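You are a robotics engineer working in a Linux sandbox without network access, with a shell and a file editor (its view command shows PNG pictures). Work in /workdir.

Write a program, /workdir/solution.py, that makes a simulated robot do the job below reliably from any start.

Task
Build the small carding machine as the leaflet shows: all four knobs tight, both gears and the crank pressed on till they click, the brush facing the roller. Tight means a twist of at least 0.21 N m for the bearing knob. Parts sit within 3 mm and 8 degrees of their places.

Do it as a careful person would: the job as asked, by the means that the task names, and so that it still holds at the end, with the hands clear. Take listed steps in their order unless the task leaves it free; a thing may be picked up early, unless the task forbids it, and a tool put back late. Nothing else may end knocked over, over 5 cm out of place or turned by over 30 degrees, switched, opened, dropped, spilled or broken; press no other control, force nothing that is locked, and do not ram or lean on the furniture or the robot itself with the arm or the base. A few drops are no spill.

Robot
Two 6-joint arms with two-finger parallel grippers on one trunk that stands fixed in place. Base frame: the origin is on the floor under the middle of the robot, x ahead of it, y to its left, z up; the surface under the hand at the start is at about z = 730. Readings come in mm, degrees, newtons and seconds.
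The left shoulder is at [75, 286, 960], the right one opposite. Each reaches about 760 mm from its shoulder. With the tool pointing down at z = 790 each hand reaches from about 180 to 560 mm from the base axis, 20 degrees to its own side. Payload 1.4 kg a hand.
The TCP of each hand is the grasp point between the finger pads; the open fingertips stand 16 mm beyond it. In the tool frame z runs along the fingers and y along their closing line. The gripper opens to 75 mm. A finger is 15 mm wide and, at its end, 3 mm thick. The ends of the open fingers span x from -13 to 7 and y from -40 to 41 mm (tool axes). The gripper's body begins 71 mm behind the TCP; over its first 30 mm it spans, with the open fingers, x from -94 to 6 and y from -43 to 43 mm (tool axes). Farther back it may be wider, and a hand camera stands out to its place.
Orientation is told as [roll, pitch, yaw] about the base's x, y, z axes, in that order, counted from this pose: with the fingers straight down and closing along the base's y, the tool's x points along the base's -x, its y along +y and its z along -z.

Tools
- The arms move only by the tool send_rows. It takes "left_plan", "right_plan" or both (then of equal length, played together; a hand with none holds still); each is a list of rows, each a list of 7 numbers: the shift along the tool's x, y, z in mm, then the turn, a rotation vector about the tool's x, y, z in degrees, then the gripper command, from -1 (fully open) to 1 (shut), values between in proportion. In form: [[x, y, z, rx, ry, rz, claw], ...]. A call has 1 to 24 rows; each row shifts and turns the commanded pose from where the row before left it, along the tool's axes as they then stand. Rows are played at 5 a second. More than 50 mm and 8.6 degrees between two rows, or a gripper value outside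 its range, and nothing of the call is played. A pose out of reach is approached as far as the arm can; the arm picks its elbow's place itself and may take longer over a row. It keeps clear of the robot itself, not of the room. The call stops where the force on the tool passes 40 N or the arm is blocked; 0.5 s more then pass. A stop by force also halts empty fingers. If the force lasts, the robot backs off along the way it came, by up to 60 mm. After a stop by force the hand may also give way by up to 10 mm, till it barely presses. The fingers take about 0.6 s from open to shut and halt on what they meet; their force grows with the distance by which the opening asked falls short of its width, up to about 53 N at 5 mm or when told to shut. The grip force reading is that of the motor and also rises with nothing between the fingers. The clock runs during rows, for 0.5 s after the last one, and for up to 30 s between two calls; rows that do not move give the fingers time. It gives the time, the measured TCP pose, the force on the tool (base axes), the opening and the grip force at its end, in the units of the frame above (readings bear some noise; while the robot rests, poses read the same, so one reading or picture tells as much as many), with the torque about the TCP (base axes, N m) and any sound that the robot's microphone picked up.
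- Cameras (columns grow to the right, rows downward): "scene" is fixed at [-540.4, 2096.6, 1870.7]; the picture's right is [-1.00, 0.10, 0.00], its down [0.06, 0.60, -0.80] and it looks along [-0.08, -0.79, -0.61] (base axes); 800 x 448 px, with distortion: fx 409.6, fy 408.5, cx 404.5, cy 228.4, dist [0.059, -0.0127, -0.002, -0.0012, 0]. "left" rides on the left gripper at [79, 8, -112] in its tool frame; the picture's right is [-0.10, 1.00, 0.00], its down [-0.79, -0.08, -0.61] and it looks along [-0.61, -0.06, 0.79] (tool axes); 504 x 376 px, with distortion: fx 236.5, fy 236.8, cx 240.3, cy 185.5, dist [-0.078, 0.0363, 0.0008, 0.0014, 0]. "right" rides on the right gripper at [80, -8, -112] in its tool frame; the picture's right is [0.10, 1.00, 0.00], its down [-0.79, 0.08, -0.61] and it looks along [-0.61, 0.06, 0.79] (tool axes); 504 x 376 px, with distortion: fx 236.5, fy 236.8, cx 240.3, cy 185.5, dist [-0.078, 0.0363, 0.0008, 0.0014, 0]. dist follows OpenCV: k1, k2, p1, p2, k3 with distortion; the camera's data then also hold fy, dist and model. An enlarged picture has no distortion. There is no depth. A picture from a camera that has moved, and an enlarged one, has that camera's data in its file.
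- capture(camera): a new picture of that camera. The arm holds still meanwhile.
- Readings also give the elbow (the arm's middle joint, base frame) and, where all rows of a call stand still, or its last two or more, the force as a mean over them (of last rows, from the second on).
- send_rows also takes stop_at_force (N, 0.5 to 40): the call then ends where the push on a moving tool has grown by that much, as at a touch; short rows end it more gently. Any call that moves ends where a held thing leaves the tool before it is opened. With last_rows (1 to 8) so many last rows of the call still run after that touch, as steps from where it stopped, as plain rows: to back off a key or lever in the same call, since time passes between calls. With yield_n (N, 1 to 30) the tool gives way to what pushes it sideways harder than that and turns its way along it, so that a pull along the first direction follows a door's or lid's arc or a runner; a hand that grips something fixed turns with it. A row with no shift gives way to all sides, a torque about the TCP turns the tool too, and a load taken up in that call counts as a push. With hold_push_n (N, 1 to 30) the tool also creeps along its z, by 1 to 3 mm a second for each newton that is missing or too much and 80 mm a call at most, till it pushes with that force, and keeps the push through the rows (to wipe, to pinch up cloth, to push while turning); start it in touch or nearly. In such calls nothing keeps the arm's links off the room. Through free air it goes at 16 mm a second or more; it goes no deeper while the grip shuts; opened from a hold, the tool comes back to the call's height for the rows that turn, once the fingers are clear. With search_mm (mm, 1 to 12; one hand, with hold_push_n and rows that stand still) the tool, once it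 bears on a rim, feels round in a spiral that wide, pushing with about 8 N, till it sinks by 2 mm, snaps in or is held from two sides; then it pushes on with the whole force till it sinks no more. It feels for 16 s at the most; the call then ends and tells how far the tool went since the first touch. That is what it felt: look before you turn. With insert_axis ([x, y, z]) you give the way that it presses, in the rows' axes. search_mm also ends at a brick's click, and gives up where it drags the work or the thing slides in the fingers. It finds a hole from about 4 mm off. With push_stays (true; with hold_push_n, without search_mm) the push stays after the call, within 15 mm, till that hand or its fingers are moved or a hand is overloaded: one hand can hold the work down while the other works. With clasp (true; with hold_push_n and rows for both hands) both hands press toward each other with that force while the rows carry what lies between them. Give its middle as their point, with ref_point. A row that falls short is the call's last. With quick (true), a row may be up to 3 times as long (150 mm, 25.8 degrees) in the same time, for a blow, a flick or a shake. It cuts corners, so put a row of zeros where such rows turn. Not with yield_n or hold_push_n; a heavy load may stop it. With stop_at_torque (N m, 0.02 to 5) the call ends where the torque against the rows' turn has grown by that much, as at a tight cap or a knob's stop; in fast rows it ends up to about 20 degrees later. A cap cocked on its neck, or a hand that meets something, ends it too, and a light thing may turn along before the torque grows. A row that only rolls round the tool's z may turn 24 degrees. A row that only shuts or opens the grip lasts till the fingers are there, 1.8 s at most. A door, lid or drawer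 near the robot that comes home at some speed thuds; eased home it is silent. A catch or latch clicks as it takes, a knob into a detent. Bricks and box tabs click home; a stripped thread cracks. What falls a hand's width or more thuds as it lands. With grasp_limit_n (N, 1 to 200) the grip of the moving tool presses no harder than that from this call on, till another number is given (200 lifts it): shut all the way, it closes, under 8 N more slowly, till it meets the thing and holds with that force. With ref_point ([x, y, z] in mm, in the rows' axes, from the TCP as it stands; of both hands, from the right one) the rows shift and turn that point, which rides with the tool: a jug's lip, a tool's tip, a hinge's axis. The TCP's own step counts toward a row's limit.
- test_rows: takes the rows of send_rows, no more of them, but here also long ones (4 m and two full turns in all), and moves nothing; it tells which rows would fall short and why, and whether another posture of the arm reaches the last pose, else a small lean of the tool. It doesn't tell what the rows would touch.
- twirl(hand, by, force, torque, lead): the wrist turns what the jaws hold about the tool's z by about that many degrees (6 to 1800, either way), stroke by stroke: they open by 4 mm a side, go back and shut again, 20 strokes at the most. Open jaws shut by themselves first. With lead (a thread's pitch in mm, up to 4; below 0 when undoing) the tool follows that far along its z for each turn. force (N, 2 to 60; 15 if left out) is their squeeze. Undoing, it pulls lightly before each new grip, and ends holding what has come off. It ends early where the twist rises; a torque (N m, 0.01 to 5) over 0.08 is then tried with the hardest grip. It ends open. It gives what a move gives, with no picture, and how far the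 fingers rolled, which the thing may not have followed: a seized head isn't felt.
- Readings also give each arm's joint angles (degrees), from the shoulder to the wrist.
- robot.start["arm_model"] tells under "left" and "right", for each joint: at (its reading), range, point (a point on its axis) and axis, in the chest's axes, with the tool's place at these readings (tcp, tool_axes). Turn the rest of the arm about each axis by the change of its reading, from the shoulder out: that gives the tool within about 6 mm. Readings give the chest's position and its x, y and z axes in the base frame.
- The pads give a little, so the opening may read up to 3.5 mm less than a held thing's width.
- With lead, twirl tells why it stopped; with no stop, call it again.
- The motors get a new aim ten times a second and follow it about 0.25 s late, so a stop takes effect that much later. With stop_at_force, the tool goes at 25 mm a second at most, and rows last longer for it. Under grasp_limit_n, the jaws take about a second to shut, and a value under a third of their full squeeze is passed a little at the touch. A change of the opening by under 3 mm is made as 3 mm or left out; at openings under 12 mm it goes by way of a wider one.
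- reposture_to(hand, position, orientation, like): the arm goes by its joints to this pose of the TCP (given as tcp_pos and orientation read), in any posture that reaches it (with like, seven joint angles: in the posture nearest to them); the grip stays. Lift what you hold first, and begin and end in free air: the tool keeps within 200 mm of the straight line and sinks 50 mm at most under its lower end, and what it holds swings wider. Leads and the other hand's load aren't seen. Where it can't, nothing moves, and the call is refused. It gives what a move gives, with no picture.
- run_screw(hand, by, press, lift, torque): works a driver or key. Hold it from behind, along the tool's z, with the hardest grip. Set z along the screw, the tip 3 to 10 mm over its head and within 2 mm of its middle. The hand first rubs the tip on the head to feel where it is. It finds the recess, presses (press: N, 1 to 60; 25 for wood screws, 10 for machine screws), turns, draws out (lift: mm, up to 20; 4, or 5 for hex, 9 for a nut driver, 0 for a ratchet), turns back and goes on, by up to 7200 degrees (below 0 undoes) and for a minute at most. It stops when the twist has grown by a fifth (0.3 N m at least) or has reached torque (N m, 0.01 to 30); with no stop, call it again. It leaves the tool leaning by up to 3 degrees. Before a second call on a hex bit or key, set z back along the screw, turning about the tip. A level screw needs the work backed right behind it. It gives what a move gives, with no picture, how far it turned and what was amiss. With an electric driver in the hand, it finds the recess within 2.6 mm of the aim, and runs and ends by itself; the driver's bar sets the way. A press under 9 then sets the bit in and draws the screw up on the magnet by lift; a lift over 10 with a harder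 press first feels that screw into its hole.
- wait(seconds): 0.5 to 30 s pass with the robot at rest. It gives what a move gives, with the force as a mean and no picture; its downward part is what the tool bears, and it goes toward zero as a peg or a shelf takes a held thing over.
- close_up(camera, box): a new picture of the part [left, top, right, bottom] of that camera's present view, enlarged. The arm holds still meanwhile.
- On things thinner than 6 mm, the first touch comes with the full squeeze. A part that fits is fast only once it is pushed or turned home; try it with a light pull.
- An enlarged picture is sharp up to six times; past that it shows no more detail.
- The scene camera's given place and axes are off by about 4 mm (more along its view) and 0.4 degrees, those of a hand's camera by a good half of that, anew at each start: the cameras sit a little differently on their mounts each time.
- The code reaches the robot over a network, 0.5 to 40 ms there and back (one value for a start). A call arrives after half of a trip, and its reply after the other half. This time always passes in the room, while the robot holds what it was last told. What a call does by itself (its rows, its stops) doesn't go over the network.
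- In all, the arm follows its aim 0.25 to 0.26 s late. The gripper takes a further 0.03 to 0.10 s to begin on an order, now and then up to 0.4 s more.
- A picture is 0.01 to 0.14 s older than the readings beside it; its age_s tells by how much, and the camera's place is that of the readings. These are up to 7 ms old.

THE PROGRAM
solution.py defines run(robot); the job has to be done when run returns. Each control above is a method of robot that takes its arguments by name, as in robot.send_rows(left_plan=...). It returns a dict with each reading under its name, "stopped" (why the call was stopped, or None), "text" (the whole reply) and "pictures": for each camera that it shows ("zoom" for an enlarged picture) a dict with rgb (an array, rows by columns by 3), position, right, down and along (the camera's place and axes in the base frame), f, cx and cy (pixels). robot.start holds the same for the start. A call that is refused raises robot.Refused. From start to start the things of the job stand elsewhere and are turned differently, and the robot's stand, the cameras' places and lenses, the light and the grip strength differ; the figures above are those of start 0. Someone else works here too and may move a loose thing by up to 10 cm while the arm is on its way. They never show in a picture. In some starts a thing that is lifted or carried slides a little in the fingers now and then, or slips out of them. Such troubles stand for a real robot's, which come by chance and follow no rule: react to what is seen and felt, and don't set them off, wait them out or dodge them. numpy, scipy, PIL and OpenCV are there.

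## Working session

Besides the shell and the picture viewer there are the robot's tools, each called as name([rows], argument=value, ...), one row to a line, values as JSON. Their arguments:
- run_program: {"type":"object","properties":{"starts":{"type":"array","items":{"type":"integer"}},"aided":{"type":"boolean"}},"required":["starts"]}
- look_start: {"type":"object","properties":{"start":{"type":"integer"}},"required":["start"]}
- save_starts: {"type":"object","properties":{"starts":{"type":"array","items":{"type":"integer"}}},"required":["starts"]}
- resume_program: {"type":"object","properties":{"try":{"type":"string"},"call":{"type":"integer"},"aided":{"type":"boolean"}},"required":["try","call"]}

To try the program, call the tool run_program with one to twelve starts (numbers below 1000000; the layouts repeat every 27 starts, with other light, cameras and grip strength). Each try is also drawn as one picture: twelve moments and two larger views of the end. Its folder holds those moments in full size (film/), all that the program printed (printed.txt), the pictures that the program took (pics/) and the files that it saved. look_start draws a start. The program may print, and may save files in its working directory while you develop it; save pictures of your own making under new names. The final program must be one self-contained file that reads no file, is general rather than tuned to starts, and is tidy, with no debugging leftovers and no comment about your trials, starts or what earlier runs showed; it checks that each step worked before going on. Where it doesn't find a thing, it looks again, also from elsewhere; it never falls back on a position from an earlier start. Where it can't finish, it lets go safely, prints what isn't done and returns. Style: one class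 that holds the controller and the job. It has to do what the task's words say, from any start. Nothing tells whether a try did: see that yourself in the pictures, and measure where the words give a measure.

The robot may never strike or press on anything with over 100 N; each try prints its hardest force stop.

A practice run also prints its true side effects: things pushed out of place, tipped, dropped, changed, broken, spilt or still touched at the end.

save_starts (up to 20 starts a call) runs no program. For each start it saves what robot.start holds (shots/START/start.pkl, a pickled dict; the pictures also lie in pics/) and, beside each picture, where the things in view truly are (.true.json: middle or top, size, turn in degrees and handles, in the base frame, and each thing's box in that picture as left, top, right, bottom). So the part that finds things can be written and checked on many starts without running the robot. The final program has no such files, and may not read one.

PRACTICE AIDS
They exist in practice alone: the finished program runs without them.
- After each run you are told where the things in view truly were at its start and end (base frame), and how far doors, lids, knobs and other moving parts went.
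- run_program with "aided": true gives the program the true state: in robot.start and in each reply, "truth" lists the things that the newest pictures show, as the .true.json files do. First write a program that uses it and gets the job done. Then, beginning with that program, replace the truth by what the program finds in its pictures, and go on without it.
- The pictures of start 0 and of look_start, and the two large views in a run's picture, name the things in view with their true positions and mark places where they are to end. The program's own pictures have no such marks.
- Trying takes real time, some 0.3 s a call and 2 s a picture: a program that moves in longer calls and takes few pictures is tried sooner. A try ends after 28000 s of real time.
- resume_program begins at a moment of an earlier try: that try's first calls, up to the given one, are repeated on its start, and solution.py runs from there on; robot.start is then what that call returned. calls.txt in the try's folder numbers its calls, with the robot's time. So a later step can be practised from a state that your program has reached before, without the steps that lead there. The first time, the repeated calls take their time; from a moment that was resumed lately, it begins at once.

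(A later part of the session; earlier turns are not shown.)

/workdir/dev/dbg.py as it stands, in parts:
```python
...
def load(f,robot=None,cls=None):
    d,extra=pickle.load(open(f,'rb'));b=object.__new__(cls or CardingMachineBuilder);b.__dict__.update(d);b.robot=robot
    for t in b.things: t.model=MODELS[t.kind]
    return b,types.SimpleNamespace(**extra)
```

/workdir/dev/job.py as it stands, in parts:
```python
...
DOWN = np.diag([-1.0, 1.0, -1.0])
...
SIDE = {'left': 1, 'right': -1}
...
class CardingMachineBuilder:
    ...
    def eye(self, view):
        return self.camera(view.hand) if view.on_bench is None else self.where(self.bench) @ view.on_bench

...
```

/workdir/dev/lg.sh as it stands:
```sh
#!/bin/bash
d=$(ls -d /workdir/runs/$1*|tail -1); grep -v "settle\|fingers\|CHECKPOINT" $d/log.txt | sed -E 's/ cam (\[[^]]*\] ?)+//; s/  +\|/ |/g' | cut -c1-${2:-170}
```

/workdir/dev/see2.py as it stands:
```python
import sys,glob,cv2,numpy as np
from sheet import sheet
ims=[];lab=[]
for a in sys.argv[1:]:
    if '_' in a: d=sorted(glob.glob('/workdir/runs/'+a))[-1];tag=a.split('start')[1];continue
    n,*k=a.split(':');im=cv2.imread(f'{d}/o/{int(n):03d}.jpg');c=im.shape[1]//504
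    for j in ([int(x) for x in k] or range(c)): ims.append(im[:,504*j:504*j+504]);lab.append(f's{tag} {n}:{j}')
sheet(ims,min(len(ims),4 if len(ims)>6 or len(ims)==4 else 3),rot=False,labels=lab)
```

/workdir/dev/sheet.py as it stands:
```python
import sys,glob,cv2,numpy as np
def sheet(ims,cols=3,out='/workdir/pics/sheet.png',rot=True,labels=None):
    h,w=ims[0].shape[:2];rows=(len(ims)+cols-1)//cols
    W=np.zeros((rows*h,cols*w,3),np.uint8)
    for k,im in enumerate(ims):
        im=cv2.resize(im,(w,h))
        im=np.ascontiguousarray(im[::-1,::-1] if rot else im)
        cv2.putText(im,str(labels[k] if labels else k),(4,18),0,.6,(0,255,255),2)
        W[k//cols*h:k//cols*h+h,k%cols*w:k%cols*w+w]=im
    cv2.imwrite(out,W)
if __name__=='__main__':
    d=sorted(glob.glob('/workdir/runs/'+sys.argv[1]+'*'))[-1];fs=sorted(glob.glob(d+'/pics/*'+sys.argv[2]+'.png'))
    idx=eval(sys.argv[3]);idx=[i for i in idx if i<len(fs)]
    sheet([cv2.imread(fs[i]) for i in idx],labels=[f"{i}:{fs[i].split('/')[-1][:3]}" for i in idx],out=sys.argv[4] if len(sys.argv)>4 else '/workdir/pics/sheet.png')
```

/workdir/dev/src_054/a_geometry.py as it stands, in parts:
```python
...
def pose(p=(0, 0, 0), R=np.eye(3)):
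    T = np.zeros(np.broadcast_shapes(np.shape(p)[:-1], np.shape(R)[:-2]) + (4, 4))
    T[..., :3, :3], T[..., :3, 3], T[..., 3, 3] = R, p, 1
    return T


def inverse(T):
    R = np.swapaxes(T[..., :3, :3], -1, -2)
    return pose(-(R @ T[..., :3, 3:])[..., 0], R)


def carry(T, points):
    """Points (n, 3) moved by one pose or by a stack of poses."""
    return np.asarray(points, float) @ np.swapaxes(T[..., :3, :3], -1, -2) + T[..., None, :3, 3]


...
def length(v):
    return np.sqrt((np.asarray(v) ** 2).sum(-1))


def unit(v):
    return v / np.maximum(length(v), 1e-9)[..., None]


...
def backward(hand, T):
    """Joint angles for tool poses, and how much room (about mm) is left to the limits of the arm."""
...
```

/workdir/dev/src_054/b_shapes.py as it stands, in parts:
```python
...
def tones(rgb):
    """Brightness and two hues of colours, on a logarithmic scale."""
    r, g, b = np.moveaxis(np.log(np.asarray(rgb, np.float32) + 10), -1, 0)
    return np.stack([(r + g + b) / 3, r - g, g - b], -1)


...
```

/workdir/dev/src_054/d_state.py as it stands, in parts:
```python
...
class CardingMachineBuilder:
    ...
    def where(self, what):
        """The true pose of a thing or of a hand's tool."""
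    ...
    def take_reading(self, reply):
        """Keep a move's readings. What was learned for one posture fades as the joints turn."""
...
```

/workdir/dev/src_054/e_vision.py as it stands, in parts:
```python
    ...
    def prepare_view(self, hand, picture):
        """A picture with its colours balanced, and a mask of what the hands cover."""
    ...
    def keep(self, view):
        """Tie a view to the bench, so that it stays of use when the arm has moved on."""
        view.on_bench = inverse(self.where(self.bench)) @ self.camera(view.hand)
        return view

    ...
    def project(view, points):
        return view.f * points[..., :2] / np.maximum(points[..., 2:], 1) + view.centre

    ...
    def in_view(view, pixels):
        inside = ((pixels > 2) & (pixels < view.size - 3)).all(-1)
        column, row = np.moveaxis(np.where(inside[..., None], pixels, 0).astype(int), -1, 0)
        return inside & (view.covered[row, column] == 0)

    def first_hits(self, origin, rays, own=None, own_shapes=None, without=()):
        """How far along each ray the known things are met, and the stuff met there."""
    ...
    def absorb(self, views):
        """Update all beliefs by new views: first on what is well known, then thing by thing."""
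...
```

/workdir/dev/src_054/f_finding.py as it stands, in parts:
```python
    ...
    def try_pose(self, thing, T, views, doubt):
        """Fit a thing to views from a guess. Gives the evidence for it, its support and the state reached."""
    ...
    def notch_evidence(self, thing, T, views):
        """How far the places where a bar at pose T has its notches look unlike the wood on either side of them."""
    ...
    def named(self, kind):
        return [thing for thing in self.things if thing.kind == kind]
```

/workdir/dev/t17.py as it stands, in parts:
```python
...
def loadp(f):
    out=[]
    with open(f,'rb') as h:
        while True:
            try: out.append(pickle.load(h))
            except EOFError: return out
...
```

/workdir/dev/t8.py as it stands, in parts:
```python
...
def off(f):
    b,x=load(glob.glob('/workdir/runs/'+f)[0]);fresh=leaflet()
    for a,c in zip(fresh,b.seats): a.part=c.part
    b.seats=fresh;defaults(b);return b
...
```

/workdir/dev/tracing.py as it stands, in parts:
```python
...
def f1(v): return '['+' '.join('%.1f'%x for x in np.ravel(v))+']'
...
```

```bash
cd /workdir; python3 dev/see2.py 054_start5 109 110 97 98; dev/lg.sh 054_start5 170 | sed -n 273,345p | cut -c1-150
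```

```text
 524   669   find cap True 0.78 [609.0 -423.3 749.1] up [-0.0 0.0 -1.0]
 524   669  offset short [-67.9 -67.2] entry 31 aside [311.6 477.4]
 524   669  plan cap 21.3 right at[0.0 11.5 -9.6] z[0.0 -0.8 0.6] left at[-0.0 -80.0 11.5] z[0.0 0.0 -1.0]
 524   669  > grasp cap
 529   679   look#111 r| frame 0.91/19 | cap 0.86/168 [0.2 0.2 0.3 -0.3 0.0 0.1]
 532   681   look#112 r| frame 0.00/0 | cap 0.85/150 [-0.2 -0.2 -0.1 0.3 -0.0 -0.0]
 537   685   look#113 r| frame 0.84/8 | cap 0.97/143 [-0.5 0.1 0.3 -0.1 0.0 0.3]
 537   685  plan cap 16.4 right at[0.0 11.6 -9.9] z[0.0 -0.8 0.6] left at[-0.0 -80.0 11.5] z[0.0 0.0 -1.0]
 537   685  > hand_over cap
 541   698   > grasp cap
 547   704    look#114 lr| frame 0.65/44 | cap 0.92/101 [-0.0 -0.0 0.0 -0.0 -0.0 -0.1]
 551   707    look#115 lr| frame 0.61/36 | cap 0.92/108 [-0.1 0.0 -0.0 -0.0 -0.1 -0.0]
 557   712    look#116 lr| frame 0.74/57 | cap 0.98/71 [0.1 -0.7 -0.1 0.1 0.2 0.4]
 557   712  plan cap 2.0 left at[-0.1 -80.9 11.2] z[-0.0 -0.0 -1.0]
 557   712  > engage cap near cap
 563   722   look#117 lr| frame 0.85/402 | cap 0.88/176 [0.6 0.3 -1.3 -0.5 -0.1 -0.1]
 569   725   look#118 rllr| frame 0.82/731 | cap 0.88/434 [-0.1 0.3 -0.1 -0.2 0.1 -0.2]
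 575   730   look#119 lr| frame 0.83/380 | cap 0.76/182 [0.1 -0.2 0.3 -0.1 -0.1 0.1]
 575   730   offset short [22.5 22.4] entry 31 aside [0.4 0.3]
 577   737  stir 1.2 [0.9 -0.5 6.7 -0.3 -0.6 -0.2] -> [0.8 -1.1 7.2 -0.0 -0.3 -0.2]
 577   737  > release cap frame
 579   740  > review cap near cap
 581   740   look#120 lr| frame 0.78/454 | cap 0.76/182 [0.0 0.0 0.0 0.0 0.0 0.0]
 581   740  offset short [5.6 5.0] entry 31 aside [1.0 0.1]
 581   740  > recover
 584   748   > find_frame
 586   751    look#121 l| frame 0.90/285 | cap 0.65/148 [0.2 0.1 -0.2 0.2 -0.5 0.1]
 588   754    look#122 r| frame 0.91/307 | cap 0.80/152 [0.0 0.0 -0.0 -0.0 -0.3 -0.0]
 588   754    frame at [-55.9 1.7 0.1 0.0 -0.2 10.5]
 588   754  real 642 {'close_up': 72, 'send_rows': 303}
 588   754  > inspect cap
 590   760   look#123 l| frame 0.96/300 | cap 0.82/241 [0.0 0.0 -0.0 0.0 -0.2 0.0]
 592   764   look#124 l| frame 0.87/282 | cap 0.95/260 [-0.1 -0.0 0.0 0.0 0.3 0.0]
 592   764   guises cap 42.0(5.7) 40.0(27.0) *97.0(57.4) 32.4(20.1)
 592   764   find cap True 0.90 [539.4 -50.5 835.5] up [-0.0 0.0 -1.0]
 592   764  offset short [18.7 19.0] entry 31 aside [0.3 0.1]
 592   764  plan cap 31.8 left at[0.0 83.9 -10.8] z[0.0 -0.3 0.9] right at[0.0 -10.8 -3.9] z[0.0 0.9 0.3] left at[0.0 82.0 11.3] z[0.0 -0.2 -1.0]
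 592   764  > grasp cap
 596   773   look#125 l| frame 0.75/127 | cap 0.74/158 [0.2 -1.2 -0.1 -0.8 -0.5 0.2]
 602   778   look#126 l| frame 0.78/137 | cap 0.75/156 [-0.1 0.5 -0.1 0.6 -0.3 -0.2]
 606   782   look#127 l| frame 0.85/97 | cap 0.92/79 [0.2 -0.1 -0.7 0.1 0.2 0.1]
 606   782  plan cap 25.1 left at[0.0 83.9 -11.6] z[-0.0 -0.3 0.9] right at[0.0 -10.8 -3.9] z[0.0 0.9 0.3] left at[0.0 82.0 11.3] z[0.0 -0.2 -1.0]
 606   782  > hand_over cap
 609   790   > grasp cap
 615   797    look#128 lr| frame 0.75/88 | cap 0.94/72 [-0.2 0.0 0.1 0.0 -0.1 -0.1]
 624   803    look#129 lr| frame 0.76/92 | cap 0.95/45 [-0.1 0.1 -0.2 0.0 -0.1 -0.1]
 630   808    look#130 lr| frame 0.77/90 | cap 0.89/93 [-0.2 -0.0 0.4 -0.2 -0.2 -0.3]
 630   808  plan cap 20.2 right at[0.1 -10.8 -4.6] z[-0.0 0.9 0.3] left at[0.0 80.0 11.5] z[0.0 -0.0 -1.0]
 630   808  > hand_over cap
 634   821   > grasp cap
 640   826    look#131 lr| frame 0.74/76 | cap 0.99/72 [-0.6 0.0 -0.7 0.1 0.3 0.3]
 644   829    look#132 lr| frame 0.72/63 | cap 0.93/51 [0.1 0.1 0.2 -0.1 -0.0 0.1]
 653   836    look#133 lr| frame 0.78/82 | cap 0.90/96 [0.3 0.4 -0.6 0.3 -0.1 -0.4]
 653   836  plan cap 4.8 left at[0.1 80.4 10.8] z[0.0 0.0 -1.0]
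 653   836  > engage cap near cap
 660   850   look#134 lr| frame 0.85/395 | cap 0.94/173 [0.2 0.1 -1.0 0.1 -0.3 0.0]
 666   852   look#135 rllr| frame 0.79/733 | cap 0.86/458 [-0.0 0.1 -0.4 -0.0 -0.1 0.0]
 674   859   look#136 lr| frame 0.76/395 | cap 0.82/198 [0.1 -0.3 0.7 -0.0 0.1 0.1]
 674   859   offset short [24.3 23.6] entry 31 aside [0.5 0.3]
 675   862  > release cap frame
 677   864  > review cap near cap
 679   864   look#137 lr| frame 0.78/466 | cap 0.82/198 [0.0 0.0 0.0 0.0 0.0 0.0]
 679   864  offset short [0.2 0.8] entry 31 aside [1.0 0.8]
 679   864 > mount far left washer
 679   864  real 726 {'close_up': 82, 'send_rows': 349}
 679   864  > drag
 679   864   stud [-40.0 108.0 0.0] way [47.9 4.1 0.0] right at [-51.8 108.0 110.1] z [1.0 0.0 -0.2] y [0.0 1.0 0.0]
 685   875   look#138 r| frame 0.83/77 | cap 0.93/57 [0.1 -0.6 0.0 0.2 -0.0 0.0]
 687   876   look#139 r| frame 0.78/74 | cap 0.93/50 [0.1 -0.1 0.0 0.0 -0.0 -0.0]
 692   883   drawn; left [9.0 -7.9 0.5 -0.0 -0.2 -1.3] effort [-1.8 -0.3 -0.7 -2.1 1.1 -0.1] F [-12.0 -5.0 2.4]
 693   884   drawn; left [8.0 -6.6 0.3 0.1 -0.1 -1.2] effort [-3.1 -0.3 -0.7 -1.9 3.7 -0.7] F [-10.9 2.3 1.0]
 694   885   drawn; left [6.0 -6.0 0.5 0.0 -0.1 -0.9] effort [-4.3 -0.3 -0.6 -1.8 5.9 -1.1] F [-9.9 3.8 -0.4]
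 695   886   drawn; left [5.0 -5.0 0.6 -0.0 -0.0 -0.7] effort [-5.3 -0.2 -0.5 -1.6 7.8 -1.6] F [-12.6 4.8 0.7]
```

View /workdir/pics/sheet.png

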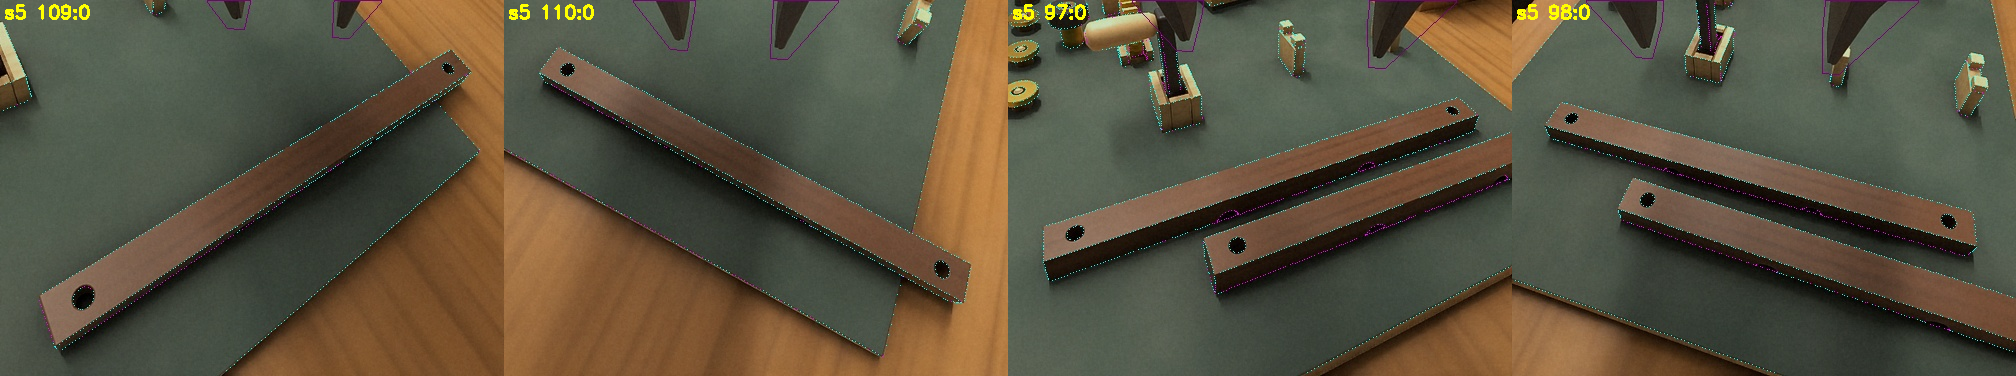

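```bash
cd /workdir/dev; cat t8.py; sed -n '/^def load/,/^def /p' dbg.py | head -30; ls ../runs/054_start5/pics | sed -n '1,6p'; ls ../runs/054_start5/pics | wc -l; grep -n "^ *52[1-4] " ../runs/054_start5/calls.txt | cut -c1-200; sed -n '/^def tones/,/^def /p' src/b_shapes.py
```

```text
from tracing import *
import glob
def off(f):
    b,x=load(glob.glob('/workdir/runs/'+f)[0]);fresh=leaflet()
    for a,c in zip(fresh,b.seats): a.part=c.part
    b.seats=fresh;defaults(b);return b
if __name__=='__main__':
  b=off('044*/cp_crank.pkl')
  for k in (17,18,19):
    place=b.seats[k];thing=b.named(place.kind)[0]
    ends=b.end_costs(thing,place);st=b.start_costs(thing);g=GRIPS[place.kind]
    for h in SIDE: print(place.name,h,np.isfinite(ends[h]).sum(),ends[h].min().round(1),np.isfinite(st[h]).sum())
    for i in range(3):
        r=b.plan(thing,st,ends);print('%.1f'%r[0].cost,*['%s w%.0f at%s z%s'%(h.hand,h.width,f1(h.tool[:3,3]),f1(h.tool[:3,2])) for h in r])
def load(f,robot=None,cls=None):
    d,extra=pickle.load(open(f,'rb'));b=object.__new__(cls or CardingMachineBuilder);b.__dict__.update(d);b.robot=robot
    for t in b.things: t.model=MODELS[t.kind]
    return b,types.SimpleNamespace(**extra)
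000_left.json
000_left.png
000_right.json
000_right.png
000_scene.json
000_scene.png
644
521:521 665.6 s send_rows
522:522 665.6 s close_up
523:523 668.7 s send_rows
524:524 668.7 s close_up
def tones(rgb):
    """Brightness and two hues of colours, on a logarithmic scale."""
    r, g, b = np.moveaxis(np.log(np.asarray(rgb, np.float32) + 10), -1, 0)
    return np.stack([(r + g + b) / 3, r - g, g - b], -1)


def mismatch(tone, stuff):
```

```bash
cd /workdir/dev; ls ../runs/054_start5/pics | grep zoom | sed -n '1,4p'; ls ../runs/054_start5/pics | grep zoom | tail -2; cat ../runs/054_start5/pics/$(ls ../runs/054_start5/pics | grep zoom | grep json| head -1); echo; grep -c close_up ../runs/054_start5/calls.txt; head -12 t17.py
```

```text
001_zoom.json
001_zoom.png
002_zoom.json
002_zoom.png
990_zoom.json
990_zoom.png
{"position": [284.2, 216.4, 1088.1], "right": [0.0984, 0.9951, 0.0038], "down": [0.7881, -0.0803, 0.6103], "along": [0.6076, -0.057, -0.7922], "f": 227.0, "cx": 241.7, "cy": 185.9, "age_s": 0.121}
319
from job import *
import pickle,glob,sys
np.set_printoptions(precision=2,suppress=True,linewidth=170)
def loadp(f):
    out=[]
    with open(f,'rb') as h:
        while True:
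            try: out.append(pickle.load(h))
            except EOFError: return out
if __name__=='__main__':
  for f in sorted(glob.glob('/workdir/runs/052*/plays.pkl')):
    P=loadp(f);print(f,len(P))
```

```bash
cd /workdir/dev; cat > t24.py <<'EOT'
"""offline: rebuild views of a run at given call numbers"""
from t8 import *
from t17 import loadp
import json
from PIL import Image
def setread(b,P,n):
    rd=dict(b.reading)
    for hand in SIDE:
        ps=[p for p in P if p['hand']==hand and p['n']<=n]
        if not ps: continue
        p=ps[-1];T=p['pose']
        rd[hand+'_tcp_pos']=T[:3,3];rd[hand+'_orientation']=Rotation.from_matrix(T[:3,:3]@DOWN.T).as_euler('xyz',degrees=True)
        rd[hand+'_joint angles']=np.insert(p['q'],2,0);rd[hand+'_width']=p['width']
    b.take_reading(rd)
def picture(run,n):
    f='/workdir/runs/%s/pics/%03d_zoom'%(run,n);d=json.load(open(f+'.json'));d['rgb']=np.array(Image.open(f+'.png').convert('RGB'));return d
def views_at(b,run,calls,keep=True):
    P=loadp('/workdir/runs/%s/plays.pkl'%run);out=[]
    for n in calls:
        setread(b,P,n);pic=picture(run,n)
        hand=min(SIDE,key=lambda h:length(b.camera(h)[:3,3]-pic['position']))
        v=b.prepare_view(hand,pic)
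        if keep: b.absorb([v]);b.keep(v)
        out.append(v)
    return out
def notch2(self,thing,T,views,show=False):
    notches, total = thing.model.notches, 0.0
    for view in views if notches else ():
        camera = self.eye(view)
        points = carry(T, notches.point + np.array([0, -12, 12, -24, 24])[:, None, None] * Y)
        rays, seen = points - camera[:3, 3], carry(inverse(camera), points)
        pixels = self.project(view, seen)
        free = self.first_hits(camera[:3, 3], rays.reshape(-1, 3), without=[thing])[0].reshape(5, -1) > 1
        shown = (free & self.in_view(view, pixels))[:3].all(0)
        facing = -(notches.normal @ T[:3, :3].T * unit(rays[0])).sum(1)
        tone = tones(cv2.remap(cv2.GaussianBlur(view.rgb,(0,0),1.0), np.float32(pixels), None, cv2.INTER_LINEAR))* [1, 1.5, 1.5]
        contrast = length((tone[1:3] - tone[0])).min(0)
        plain = length(tone[3:]-tone[1:3]).min(0)
        weight = np.clip(facing * view.f / np.maximum(seen[0, :, 2], 1) - 0.25, 0, 1) * shown
        if show: print('   w%.1f contrast %.3f plain %.3f'%(weight.sum(),weight@contrast/max(weight.sum(),1e-9),weight@plain/max(weight.sum(),1e-9)),np.histogram(contrast,[0,.02,.04,.07,.1,.15,.3,9],weights=weight)[0].round(1))
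        total += weight @ (np.clip((contrast-plain) / 0.12,0, 1) - 0.25)
    return total
if __name__=='__main__':
  for run,cp,calls,near in (('054_start5','cp_near_cap.pkl',(522,524),(609,-423)),('054_start5','cp_far_cap.pkl',(452,454),(545,-388)),('054_start5','cp_near_cap_again.pkl',(590,592),(539,-50))):
    b=off(run+'/'+cp);thing=min(b.named('cap'),key=lambda t:length(carry(t.local,[t.model.centre])[0,:2]+[540,-30]-near))
    vs=views_at(b,run,calls);centre=pose(thing.model.centre)
    for R in thing.model.guises:
        t=b.try_pose(thing,b.where(thing)@centre@pose(R=R)@inverse(centre),vs,[1.5,1.5,1,3,3,1]);n=b.notch_evidence(thing,t.pose,vs)
        print(calls,'up',f1(t.pose[:3,2]),'z %.1f edges %.1f notch %.1f new %.1f'%(t.pose[2,3],t.evidence-n,n,notch2(b,thing,t.pose,vs,True)))
EOT
export PYTHONPATH=/workdir/dev; python3 t24.py
```

```text
Traceback (most recent call last):
  File "/workdir/dev/t24.py", line 2, in <module>
    from t8 import *
  File "/workdir/dev/t8.py", line 1, in <module>
    from tracing import *
  File "/workdir/dev/tracing.py", line 2, in <module>
    from dbg import *
  File "/workdir/dev/dbg.py", line 3, in <module>
    import job
  File "/workdir/dev/job.py", line 12, in <module>
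    import cv2
ModuleNotFoundError: No module named 'cv2'
```

```bash
cd /workdir/dev; export PYTHONPATH=/workdir/dev:$PYTHONPATH; python3 t24.py
```

```text
Traceback (most recent call last):
  File "/workdir/dev/t24.py", line 46, in <module>
    vs=views_at(b,run,calls);centre=pose(thing.model.centre)
  File "/workdir/dev/t24.py", line 20, in views_at
    setread(b,P,n);pic=picture(run,n)
                       ~~~~~~~^^^^^^^
  File "/workdir/dev/t24.py", line 16, in picture
    f='/workdir/runs/%s/pics/%03d_zoom'%(run,n);d=json.load(open(f+'.json'));d['rgb']=np.array(Image.open(f+'.png').convert('RGB'));return d
                                                            ~~~~^^^^^^^^^^^
FileNotFoundError: [Errno 2] No such file or directory: '/workdir/runs/054_start5/pics/522_zoom.json'
```

```bash
cd /workdir/dev; ls ../runs/054_start5/pics | grep zoom.png | tr '\n' ' ' | cut -c1-900; echo; grep close_up ../runs/054_start5/calls.txt | cut -d' ' -f1 | tr '\n' ' ' | cut -c1-600; echo; tail -1 ../runs/054_start5/calls.txt
```

```text
001_zoom.png 002_zoom.png 007_zoom.png 009_zoom.png 012_zoom.png 014_zoom.png 016_zoom.png 019_zoom.png 021_zoom.png 023_zoom.png 026_zoom.png 028_zoom.png 034_zoom.png 037_zoom.png 042_zoom.png 047_zoom.png 057_zoom.png 059_zoom.png 065_zoom.png 070_zoom.png 079_zoom.png 084_zoom.png 093_zoom.png 096_zoom.png 1004_zoom.png 100_zoom.png 1015_zoom.png 1027_zoom.png 1038_zoom.png 1044_zoom.png 1047_zoom.png 1049_zoom.png 104_zoom.png 1055_zoom.png 1059_zoom.png 1063_zoom.png 1070_zoom.png 1071_zoom.png 1075_zoom.png 1076_zoom.png 1083_zoom.png 1084_zoom.png 1088_zoom.png 1089_zoom.png 1095_zoom.png 1100_zoom.png 1109_zoom.png 110_zoom.png 1111_zoom.png 1116_zoom.png 1120_zoom.png 1130_zoom.png 1132_zoom.png 1137_zoom.png 1140_zoom.png 1150_zoom.png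 1152_zoom.png 1157_zoom.png 115_zoom.png 1160_zoom.png 1169_zoom.png 1171_zoom.png 1176_zoom.png 1181_zoom.png 1191_zoom.png 1193_zoom.png 1198

1 2 6 8 10 12 14 16 18 20 22 24 28 31 35 39 47 49 54 58 66 70 78 80 84 87 93 97 107 109 119 121 126 128 138 141 145 147 157 160 164 166 176 179 183 185 195 197 199 201 205 208 214 219 220 222 223 224 225 226 227 237 238 242 243 246 248 253 256 261 268 269 272 273 274 275 276 277 283 284 288 289 292 294 299 303 307 314 315 318 319 320 321 322 328 329 333 334 340 343 347 352 353 357 358 362 363 364 365 366 367 373 374 378 379 383 387 395 404 405 410 411 417 418 423 424 428 429 433 434 435 436 437 438 444 445 449 450 452 454 456 458 463 466 470 478 479 483 484 489 490 495 496 499 500 501 502 514 

1142 1583.6 s send_rows
```

```bash
cd /workdir/dev; export PYTHONPATH=/workdir/dev:$PYTHONPATH; python3 - <<'EOT'
s=open('t24.py').read()
s=s.replace("""    f='/workdir/runs/%s/pics/%03d_zoom'%(run,n);""","""    calls=[int(l.split()[0]) for l in open('/workdir/runs/%s/calls.txt'%run) if 'close_up' in l]
    nums=sorted(int(os.path.basename(f).split('_')[0]) for f in glob.glob('/workdir/runs/%s/pics/*_zoom.png'%run))
    f='/workdir/runs/%s/pics/%03d_zoom'%(run,nums[calls.index(n)]);""")
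open('t24.py','w').write(s)
EOT
python3 t24.py
```

```text
   w0.3 contrast 0.272 plain 0.058 [0.  0.  0.  0.  0.  0.2 0.1]
   w1.2 contrast 0.321 plain 0.057 [0.  0.  0.  0.  0.  0.3 0.9]
(522, 524) up [0.0 -0.0 1.0] z 746.5 edges 27.2 notch 1.0 new 1.1
   w21.1 contrast 0.089 plain 0.062 [ 0.   0.   4.4 11.9  4.8  0.   0. ]
   w23.2 contrast 0.047 plain 0.073 [ 1.   6.4 14.6  1.2  0.   0.   0. ]
(522, 524) up [0.0 1.0 -0.1] z 744.6 edges 4.9 notch 7.6 new -5.3
   w40.5 contrast 0.091 plain 0.060 [ 0.   0.1  6.2 19.2 15.   0.   0. ]
   w41.6 contrast 0.048 plain 0.063 [ 1.1 14.  22.4  3.2  0.4  0.5  0. ]
(522, 524) up [0.0 0.0 -1.0] z 746.2 edges 26.6 notch 14.1 new -6.6
   w16.0 contrast 0.089 plain 0.057 [0. 0. 3. 9. 4. 0. 0.]
   w16.0 contrast 0.039 plain 0.056 [0. 9. 7. 0. 0. 0. 0.]
(522, 524) up [-0.0 -1.0 0.1] z 744.5 edges 4.6 notch 3.4 new -3.1
   w0.0 contrast 0.000 plain 0.000 [0. 0. 0. 0. 0. 0. 0.]
   w13.9 contrast 0.711 plain 0.061 [ 0.   0.   0.   0.   0.   0.  13.9]
(452, 454) up [0.0 0.0 1.0] z 746.6 edges 38.8 notch 9.0 new 10.4
   w24.5 contrast 0.029 plain 0.033 [ 7.8 11.4  4.7  0.5  0.   0.   0. ]
   w54.2 contrast 0.171 plain 0.048 [ 0.8 10.5 16.2 11.9  4.9  0.   9.9]
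(452, 454) up [-0.0 -1.0 -0.1] z 745.0 edges 6.4 notch 14.0 new 2.0
   w40.0 contrast 0.028 plain 0.031 [14. 20.  5.  1.  0.  0.  0.]
   w54.4 contrast 0.064 plain 0.041 [ 1.8 15.3 11.6 19.6  6.   0.   0. ]
(452, 454) up [-0.0 -0.0 -1.0] z 746.5 edges 38.7 notch 8.1 new -7.2
   w16.0 contrast 0.022 plain 0.024 [ 5. 11.  0.  0.  0.  0.  0.]
   w11.7 contrast 0.061 plain 0.029 [1.3 4.1 0.8 2.3 3.2 0.  0. ]
(452, 454) up [0.0 1.0 0.2] z 745.7 edges 13.7 notch -0.2 new -2.5
   w7.3 contrast 0.302 plain 0.039 [0.  0.  0.  0.4 0.4 3.8 2.7]
   w2.3 contrast 0.372 plain 0.055 [0.  0.  0.1 0.1 0.2 0.6 1.3]
(590, 592) up [0.0 -0.0 1.0] z 833.6 edges 35.9 notch 5.7 new 6.5
   w27.7 contrast 0.231 plain 0.027 [ 0.   0.3  0.4  1.1  4.4 14.   7.4]
   w18.1 contrast 0.282 plain 0.026 [0.  0.4 0.5 0.  1.4 9.7 6.1]
(590, 592) up [1.0 0.2 0.1] z 831.5 edges 13.7 notch 27.1 new 30.8
   w48.0 contrast 0.357 plain 0.027 [ 0.   0.   0.   3.   0.5 13.5 31.1]
   w42.0 contrast 0.326 plain 0.027 [ 0.   0.   0.1  0.   1.  20.1 20.9]
(590, 592) up [-0.0 0.0 -1.0] z 833.1 edges 39.9 notch 57.4 new 65.9
   w16.0 contrast 0.261 plain 0.025 [0. 0. 0. 0. 1. 9. 6.]
   w15.8 contrast 0.344 plain 0.031 [0.  0.  0.  0.  0.  6.  9.8]
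(590, 592) up [-1.0 -0.2 -0.0] z 831.7 edges 12.7 notch 20.2 new 23.4
```

```bash
cd /workdir/dev; export PYTHONPATH=/workdir/dev:$PYTHONPATH; cat > t25.py <<'EOT'
from t17 import *
rows=[]
for f in sorted(glob.glob('/workdir/runs/05[2-4]*/plays.pkl')):
    for p in loadp(f):
        qa=backward(p['hand'],p['aims'][-1])[0]
        rows.append((f.split('/')[-2],p['n'],p['hand'],p['q'],qa,p['ok'],p['stack'],p['pose'][:3,3]))
e=np.array([max(r[3][2],r[4][2]) for r in rows]);print(len(e),np.histogram(e,[0,120,130,140,145,150,153,156,160,165,180])[0])
last=None
for r in rows:
    if max(r[3][2],r[4][2])>148:
        key=(r[0],r[6][-3:],r[5],int(r[3][2]/3))
        if key!=last: print(r[0],r[1],r[2],r[3].round(0),r[4][2].round(0),r[5],r[7].round(0),r[6][1:5])
        last=key
EOT
python3 t25.py | cut -c1-190 | head -60
```

```text
6034 [4895  514  327  108   84   51   32   21    2    0]
052_start16 71 left [ -7.  -9. 150.  -3.  86.  -3.] 150.0 True [367. 328. 860.] ['go_to', 'travel', 'grasp', 'f']
052_start16 72 left [ -7.   9. 157. -29.  86.  -2.] 157.0 True [366. 327. 789.] ['trace', 'glide', 'go_to', 'travel']
052_start16 73 left [ -7.  10. 157. -29.  86.  -2.] 157.0 True [366. 328. 789.] ['trace', 'glide', 'settle', 'settle']
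052_start16 75 left [ -7.  -9. 150.  -3.  86.  -2.] 150.0 True [367. 328. 860.] ['trace', 'glide', 'go_to', 'rest']
052_start16 103 right [  2. -43. 149.  17.  74.  94.] 150.0 True [ 337. -204. 1024.] ['go_to', 'travel', 'grasp', 'f']
052_start16 104 right [  2. -39. 151.  11.  74.  94.] 151.0 True [ 349. -204. 1014.] ['trace', 'glide', 'go_to', 'travel']
052_start16 107 right [  5. -30. 151.   2.  78.  95.] 151.0 True [ 374. -192.  999.] ['trace', 'glide', 'settle', 'settle']
052_start16 111 right [  5. -30. 150.   2.  78.  95.] 151.0 True [ 375. -192.  998.] ['fingers', 'grasp', 'f', 'hand_over']
052_start16 116 right [  6. -30. 149.   4.  78.  95.] 149.0 True [ 373. -192. 1000.] ['trace', 'glide', 'go_to', 'travel']
053_start29 139 left [ 38. -15. 152. -29.  59. -51.] 152.0 True [323.  24. 979.] ['go_to', 'travel', 'hand_over', 'f']
053_start29 152 left [ 38. -15. 152. -29.  58. -51.] 152.0 True [323.  24. 980.] ['fingers', 'grasp', 'f', 'hand_over']
053_start29 153 left [ 33. -24. 154. -22.  54. -53.] 154.0 True [313.  52. 990.] ['trace', 'glide', 'back_off', 'grasp']
053_start29 156 left [ 31. -28. 155. -18.  52. -54.] 155.0 True [308.  66. 996.] ['trace', 'glide', 'go_to', 'rest']
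053_start29 160 left [ 32. -16. 148. -20.  54. -59.] 149.0 True [343.  46. 988.] ['go_to', 'travel', 'grasp', 'f']
053_start29 161 left [ 32. -15. 150. -22.  54. -59.] 150.0 True [341.  45. 980.] ['trace', 'glide', 'go_to', 'travel']
053_start29 162 left [ 32. -15. 150. -23.  54. -59.] 150.0 True [341.  44. 979.] ['trace', 'glide', 'settle', 'settle']
053_start29 174 left [ 33. -15. 151. -25.  55. -59.] 151.0 True [339.  44. 973.] ['trace', 'glide', 'go_to', 'travel']
053_start29 235 left [ 32.  -4. 148. -41.  58. -76.] 148.0 True [391.  31. 998.] ['trace', 'glide', 'back_off', 'grasp']
053_start29 238 left [ 30.  -8. 150. -39.  56. -76.] 150.0 True [ 385.   44. 1002.] ['trace', 'glide', 'go_to', 'rest']
053_start43 70 left [ -8.  -9. 149.  -2.  85.  -2.] 150.0 True [365. 330. 863.] ['go_to', 'travel', 'grasp', 'f']
053_start43 71 left [ -8.   8. 157. -28.  85.  -2.] 157.0 True [365. 330. 792.] ['trace', 'glide', 'go_to', 'travel']
053_start43 72 left [ -8.   9. 157. -28.  85.  -2.] 157.0 True [364. 329. 790.] ['trace', 'glide', 'settle', 'settle']
053_start43 74 left [ -7.  20. 153. -34.  85.  -2.] 153.0 True [384. 329. 765.] ['trace', 'glide', 'settle', 'settle']
053_start43 78 left [ -7.  20. 153. -34.  85.  -2.] 153.0 True [385. 329. 765.] ['fingers', 'grasp', 'f', 'fetch']
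053_start43 79 left [ -8.  15. 152. -29.  85.  -2.] 152.0 True [382. 330. 778.] ['trace', 'glide', 'grasp', 'f']
053_start43 81 left [ -7.   9. 152. -21.  85.  -2.] 151.0 True [380. 328. 799.] ['trace', 'glide', 'go_to', 'travel']
053_start46 103 left [ 16.  26. 152. -66. 118.  16.] 154.0 True [462. 256. 828.] ['trace', 'drag', 'f', 'stage']
053_start46 105 left [ 16.  26. 152. -66. 118.  16.] 152.0 True [463. 258. 829.] ['drag', 'f', 'stage', 'fit_part']
053_start46 106 left [ 16.  27. 152. -66. 118.  16.] 152.0 True [463. 257. 828.] ['fingers', 'drag', 'f', 'stage']
053_start46 107 left [ 19.  21. 157. -65. 120.  16.] 157.0 True [435. 250. 836.] ['trace', 'glide', 'back_off', 'drag']
053_start46 390 left [-37.  14. 158. -59.  87.   2.] 158.0 True [371. 522. 848.] ['go_to', 'travel', 'grasp', 'f']
053_start46 391 left [-37.  23. 150. -60.  88.   3.] 150.0 True [401. 543. 834.] ['trace', 'glide', 'go_to', 'travel']
053_start46 392 left [-37.  23. 150. -60.  88.   3.] 150.0 True [401. 543. 834.] ['trace', 'glide', 'settle', 'settle']
054_start12 330 right [ 35.  -7. 156. -45.  76. -61.] 157.0 True [382. -72. 956.] ['go_to', 'travel', 'hand_over', 'f']
054_start12 342 right [ 34.  -6. 157. -45.  75. -61.] 157.0 True [383. -72. 957.] ['fingers', 'grasp', 'f', 'hand_over']
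054_start12 343 right [ 32. -17. 160. -37.  73. -61.] 160.0 True [366. -94. 970.] ['trace', 'glide', 'back_off', 'grasp']
054_start12 346 right [ 31. -23. 160. -32.  73. -62.] 161.0 True [ 359. -104.  978.] ['trace', 'glide', 'go_to', 'rest']
054_start12 364 left [ 36. -31. 149. -23.  49. -39.] 149.0 True [ 286.   27. 1072.] ['trace', 'glide', 'go_to', 'rest']
054_start12 366 right [ 37. -15. 158. -54.  70. -68.] 158.0 None [ 360.  -48. 1045.] ['go_to', 'travel', 'hand_over', 'f']
054_start12 395 right [ 13. -12. 150. -43.  43. -32.] 150.0 True [ 401. -115. 1021.] ['trace', 'glide', 'back_off', 'grasp']
054_start29 388 left [ 29. -51. 151.  11.  59. -21.] 151.0 True [ 253.  109. 1028.] ['go_to', 'travel', 'grasp', 'f']
054_start29 389 left [ 31. -50. 151.   8.  60. -20.] 151.0 True [ 255.  101. 1026.] ['trace', 'glide', 'go_to', 'travel']
054_start29 390 left [ 32. -49. 151.   8.  60. -20.] 151.0 True [ 256.  100. 1026.] ['trace', 'glide', 'settle', 'settle']
054_start29 399 left [ 37. -39. 151.  -3.  66. -18.] 150.0 True [ 272.   69. 1016.] ['fingers', 'grasp', 'f', 'hand_over']
054_start29 404 left [ 31. -47. 151.   7.  60. -21.] 150.0 True [ 258.   97. 1023.] ['trace', 'glide', 'go_to', 'travel']
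054_start29 456 right [ 35. -12. 150. -17.  60. -78.] 150.0 True [340. -47. 944.] ['go_to', 'travel', 'hand_over', 'f']
054_start29 469 right [ 35. -12. 150. -17.  60. -78.] 150.0 True [340. -46. 945.] ['fingers', 'grasp', 'f', 'hand_over']
054_start29 470 right [ 31. -20. 152. -10.  57. -80.] 152.0 True [332. -70. 959.] ['trace', 'glide', 'back_off', 'grasp']
054_start29 799 right [-17.  26. 153. -40.  44. -36.] 153.0 True [ 385. -292.  772.] ['go_to', 'travel', 'grasp', 'f']
054_start29 800 right [-17.  29. 153. -42.  44. -36.] 153.0 True [ 384. -292.  763.] ['trace', 'glide', 'go_to', 'travel']
054_start29 801 right [-17.  29. 153. -42.  44. -36.] 153.0 True [ 383. -292.  762.] ['trace', 'glide', 'settle', 'settle']
054_start29 803 right [-12.  36. 150. -50.  46. -31.] 150.0 True [ 403. -274.  747.] ['trace', 'glide', 'settle', 'settle']
054_start29 808 right [-12.  37. 150. -52.  46. -30.] 150.0 True [ 404. -274.  746.] ['fingers', 'grasp', 'f', 'fetch']
054_start29 809 right [-12.  33. 150. -49.  46. -30.] 151.0 True [ 406. -274.  759.] ['trace', 'glide', 'grasp', 'f']
054_start29 811 right [-12.  29. 150. -45.  46. -30.] 151.0 True [ 408. -272.  772.] ['trace', 'glide', 'go_to', 'travel']
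054_start29 840 right [  9.  21. 150. -34.  66. -19.] 151.0 True [ 388. -192.  776.] ['go_to', 'travel', 'grasp', 'f']
054_start29 841 right [ 10.  23. 150. -36.  67. -18.] 151.0 True [ 388. -191.  771.] ['trace', 'glide', 'go_to', 'travel']
054_start29 842 right [ 10.  23. 150. -36.  67. -18.] 151.0 True [ 386. -191.  770.] ['trace', 'glide', 'settle', 'settle']
054_start29 854 right [ 44.  -3. 154. -50. 130.  85.] 155.0 True [400. -72. 990.] ['go_to', 'travel', 'hand_over', 'f']
```

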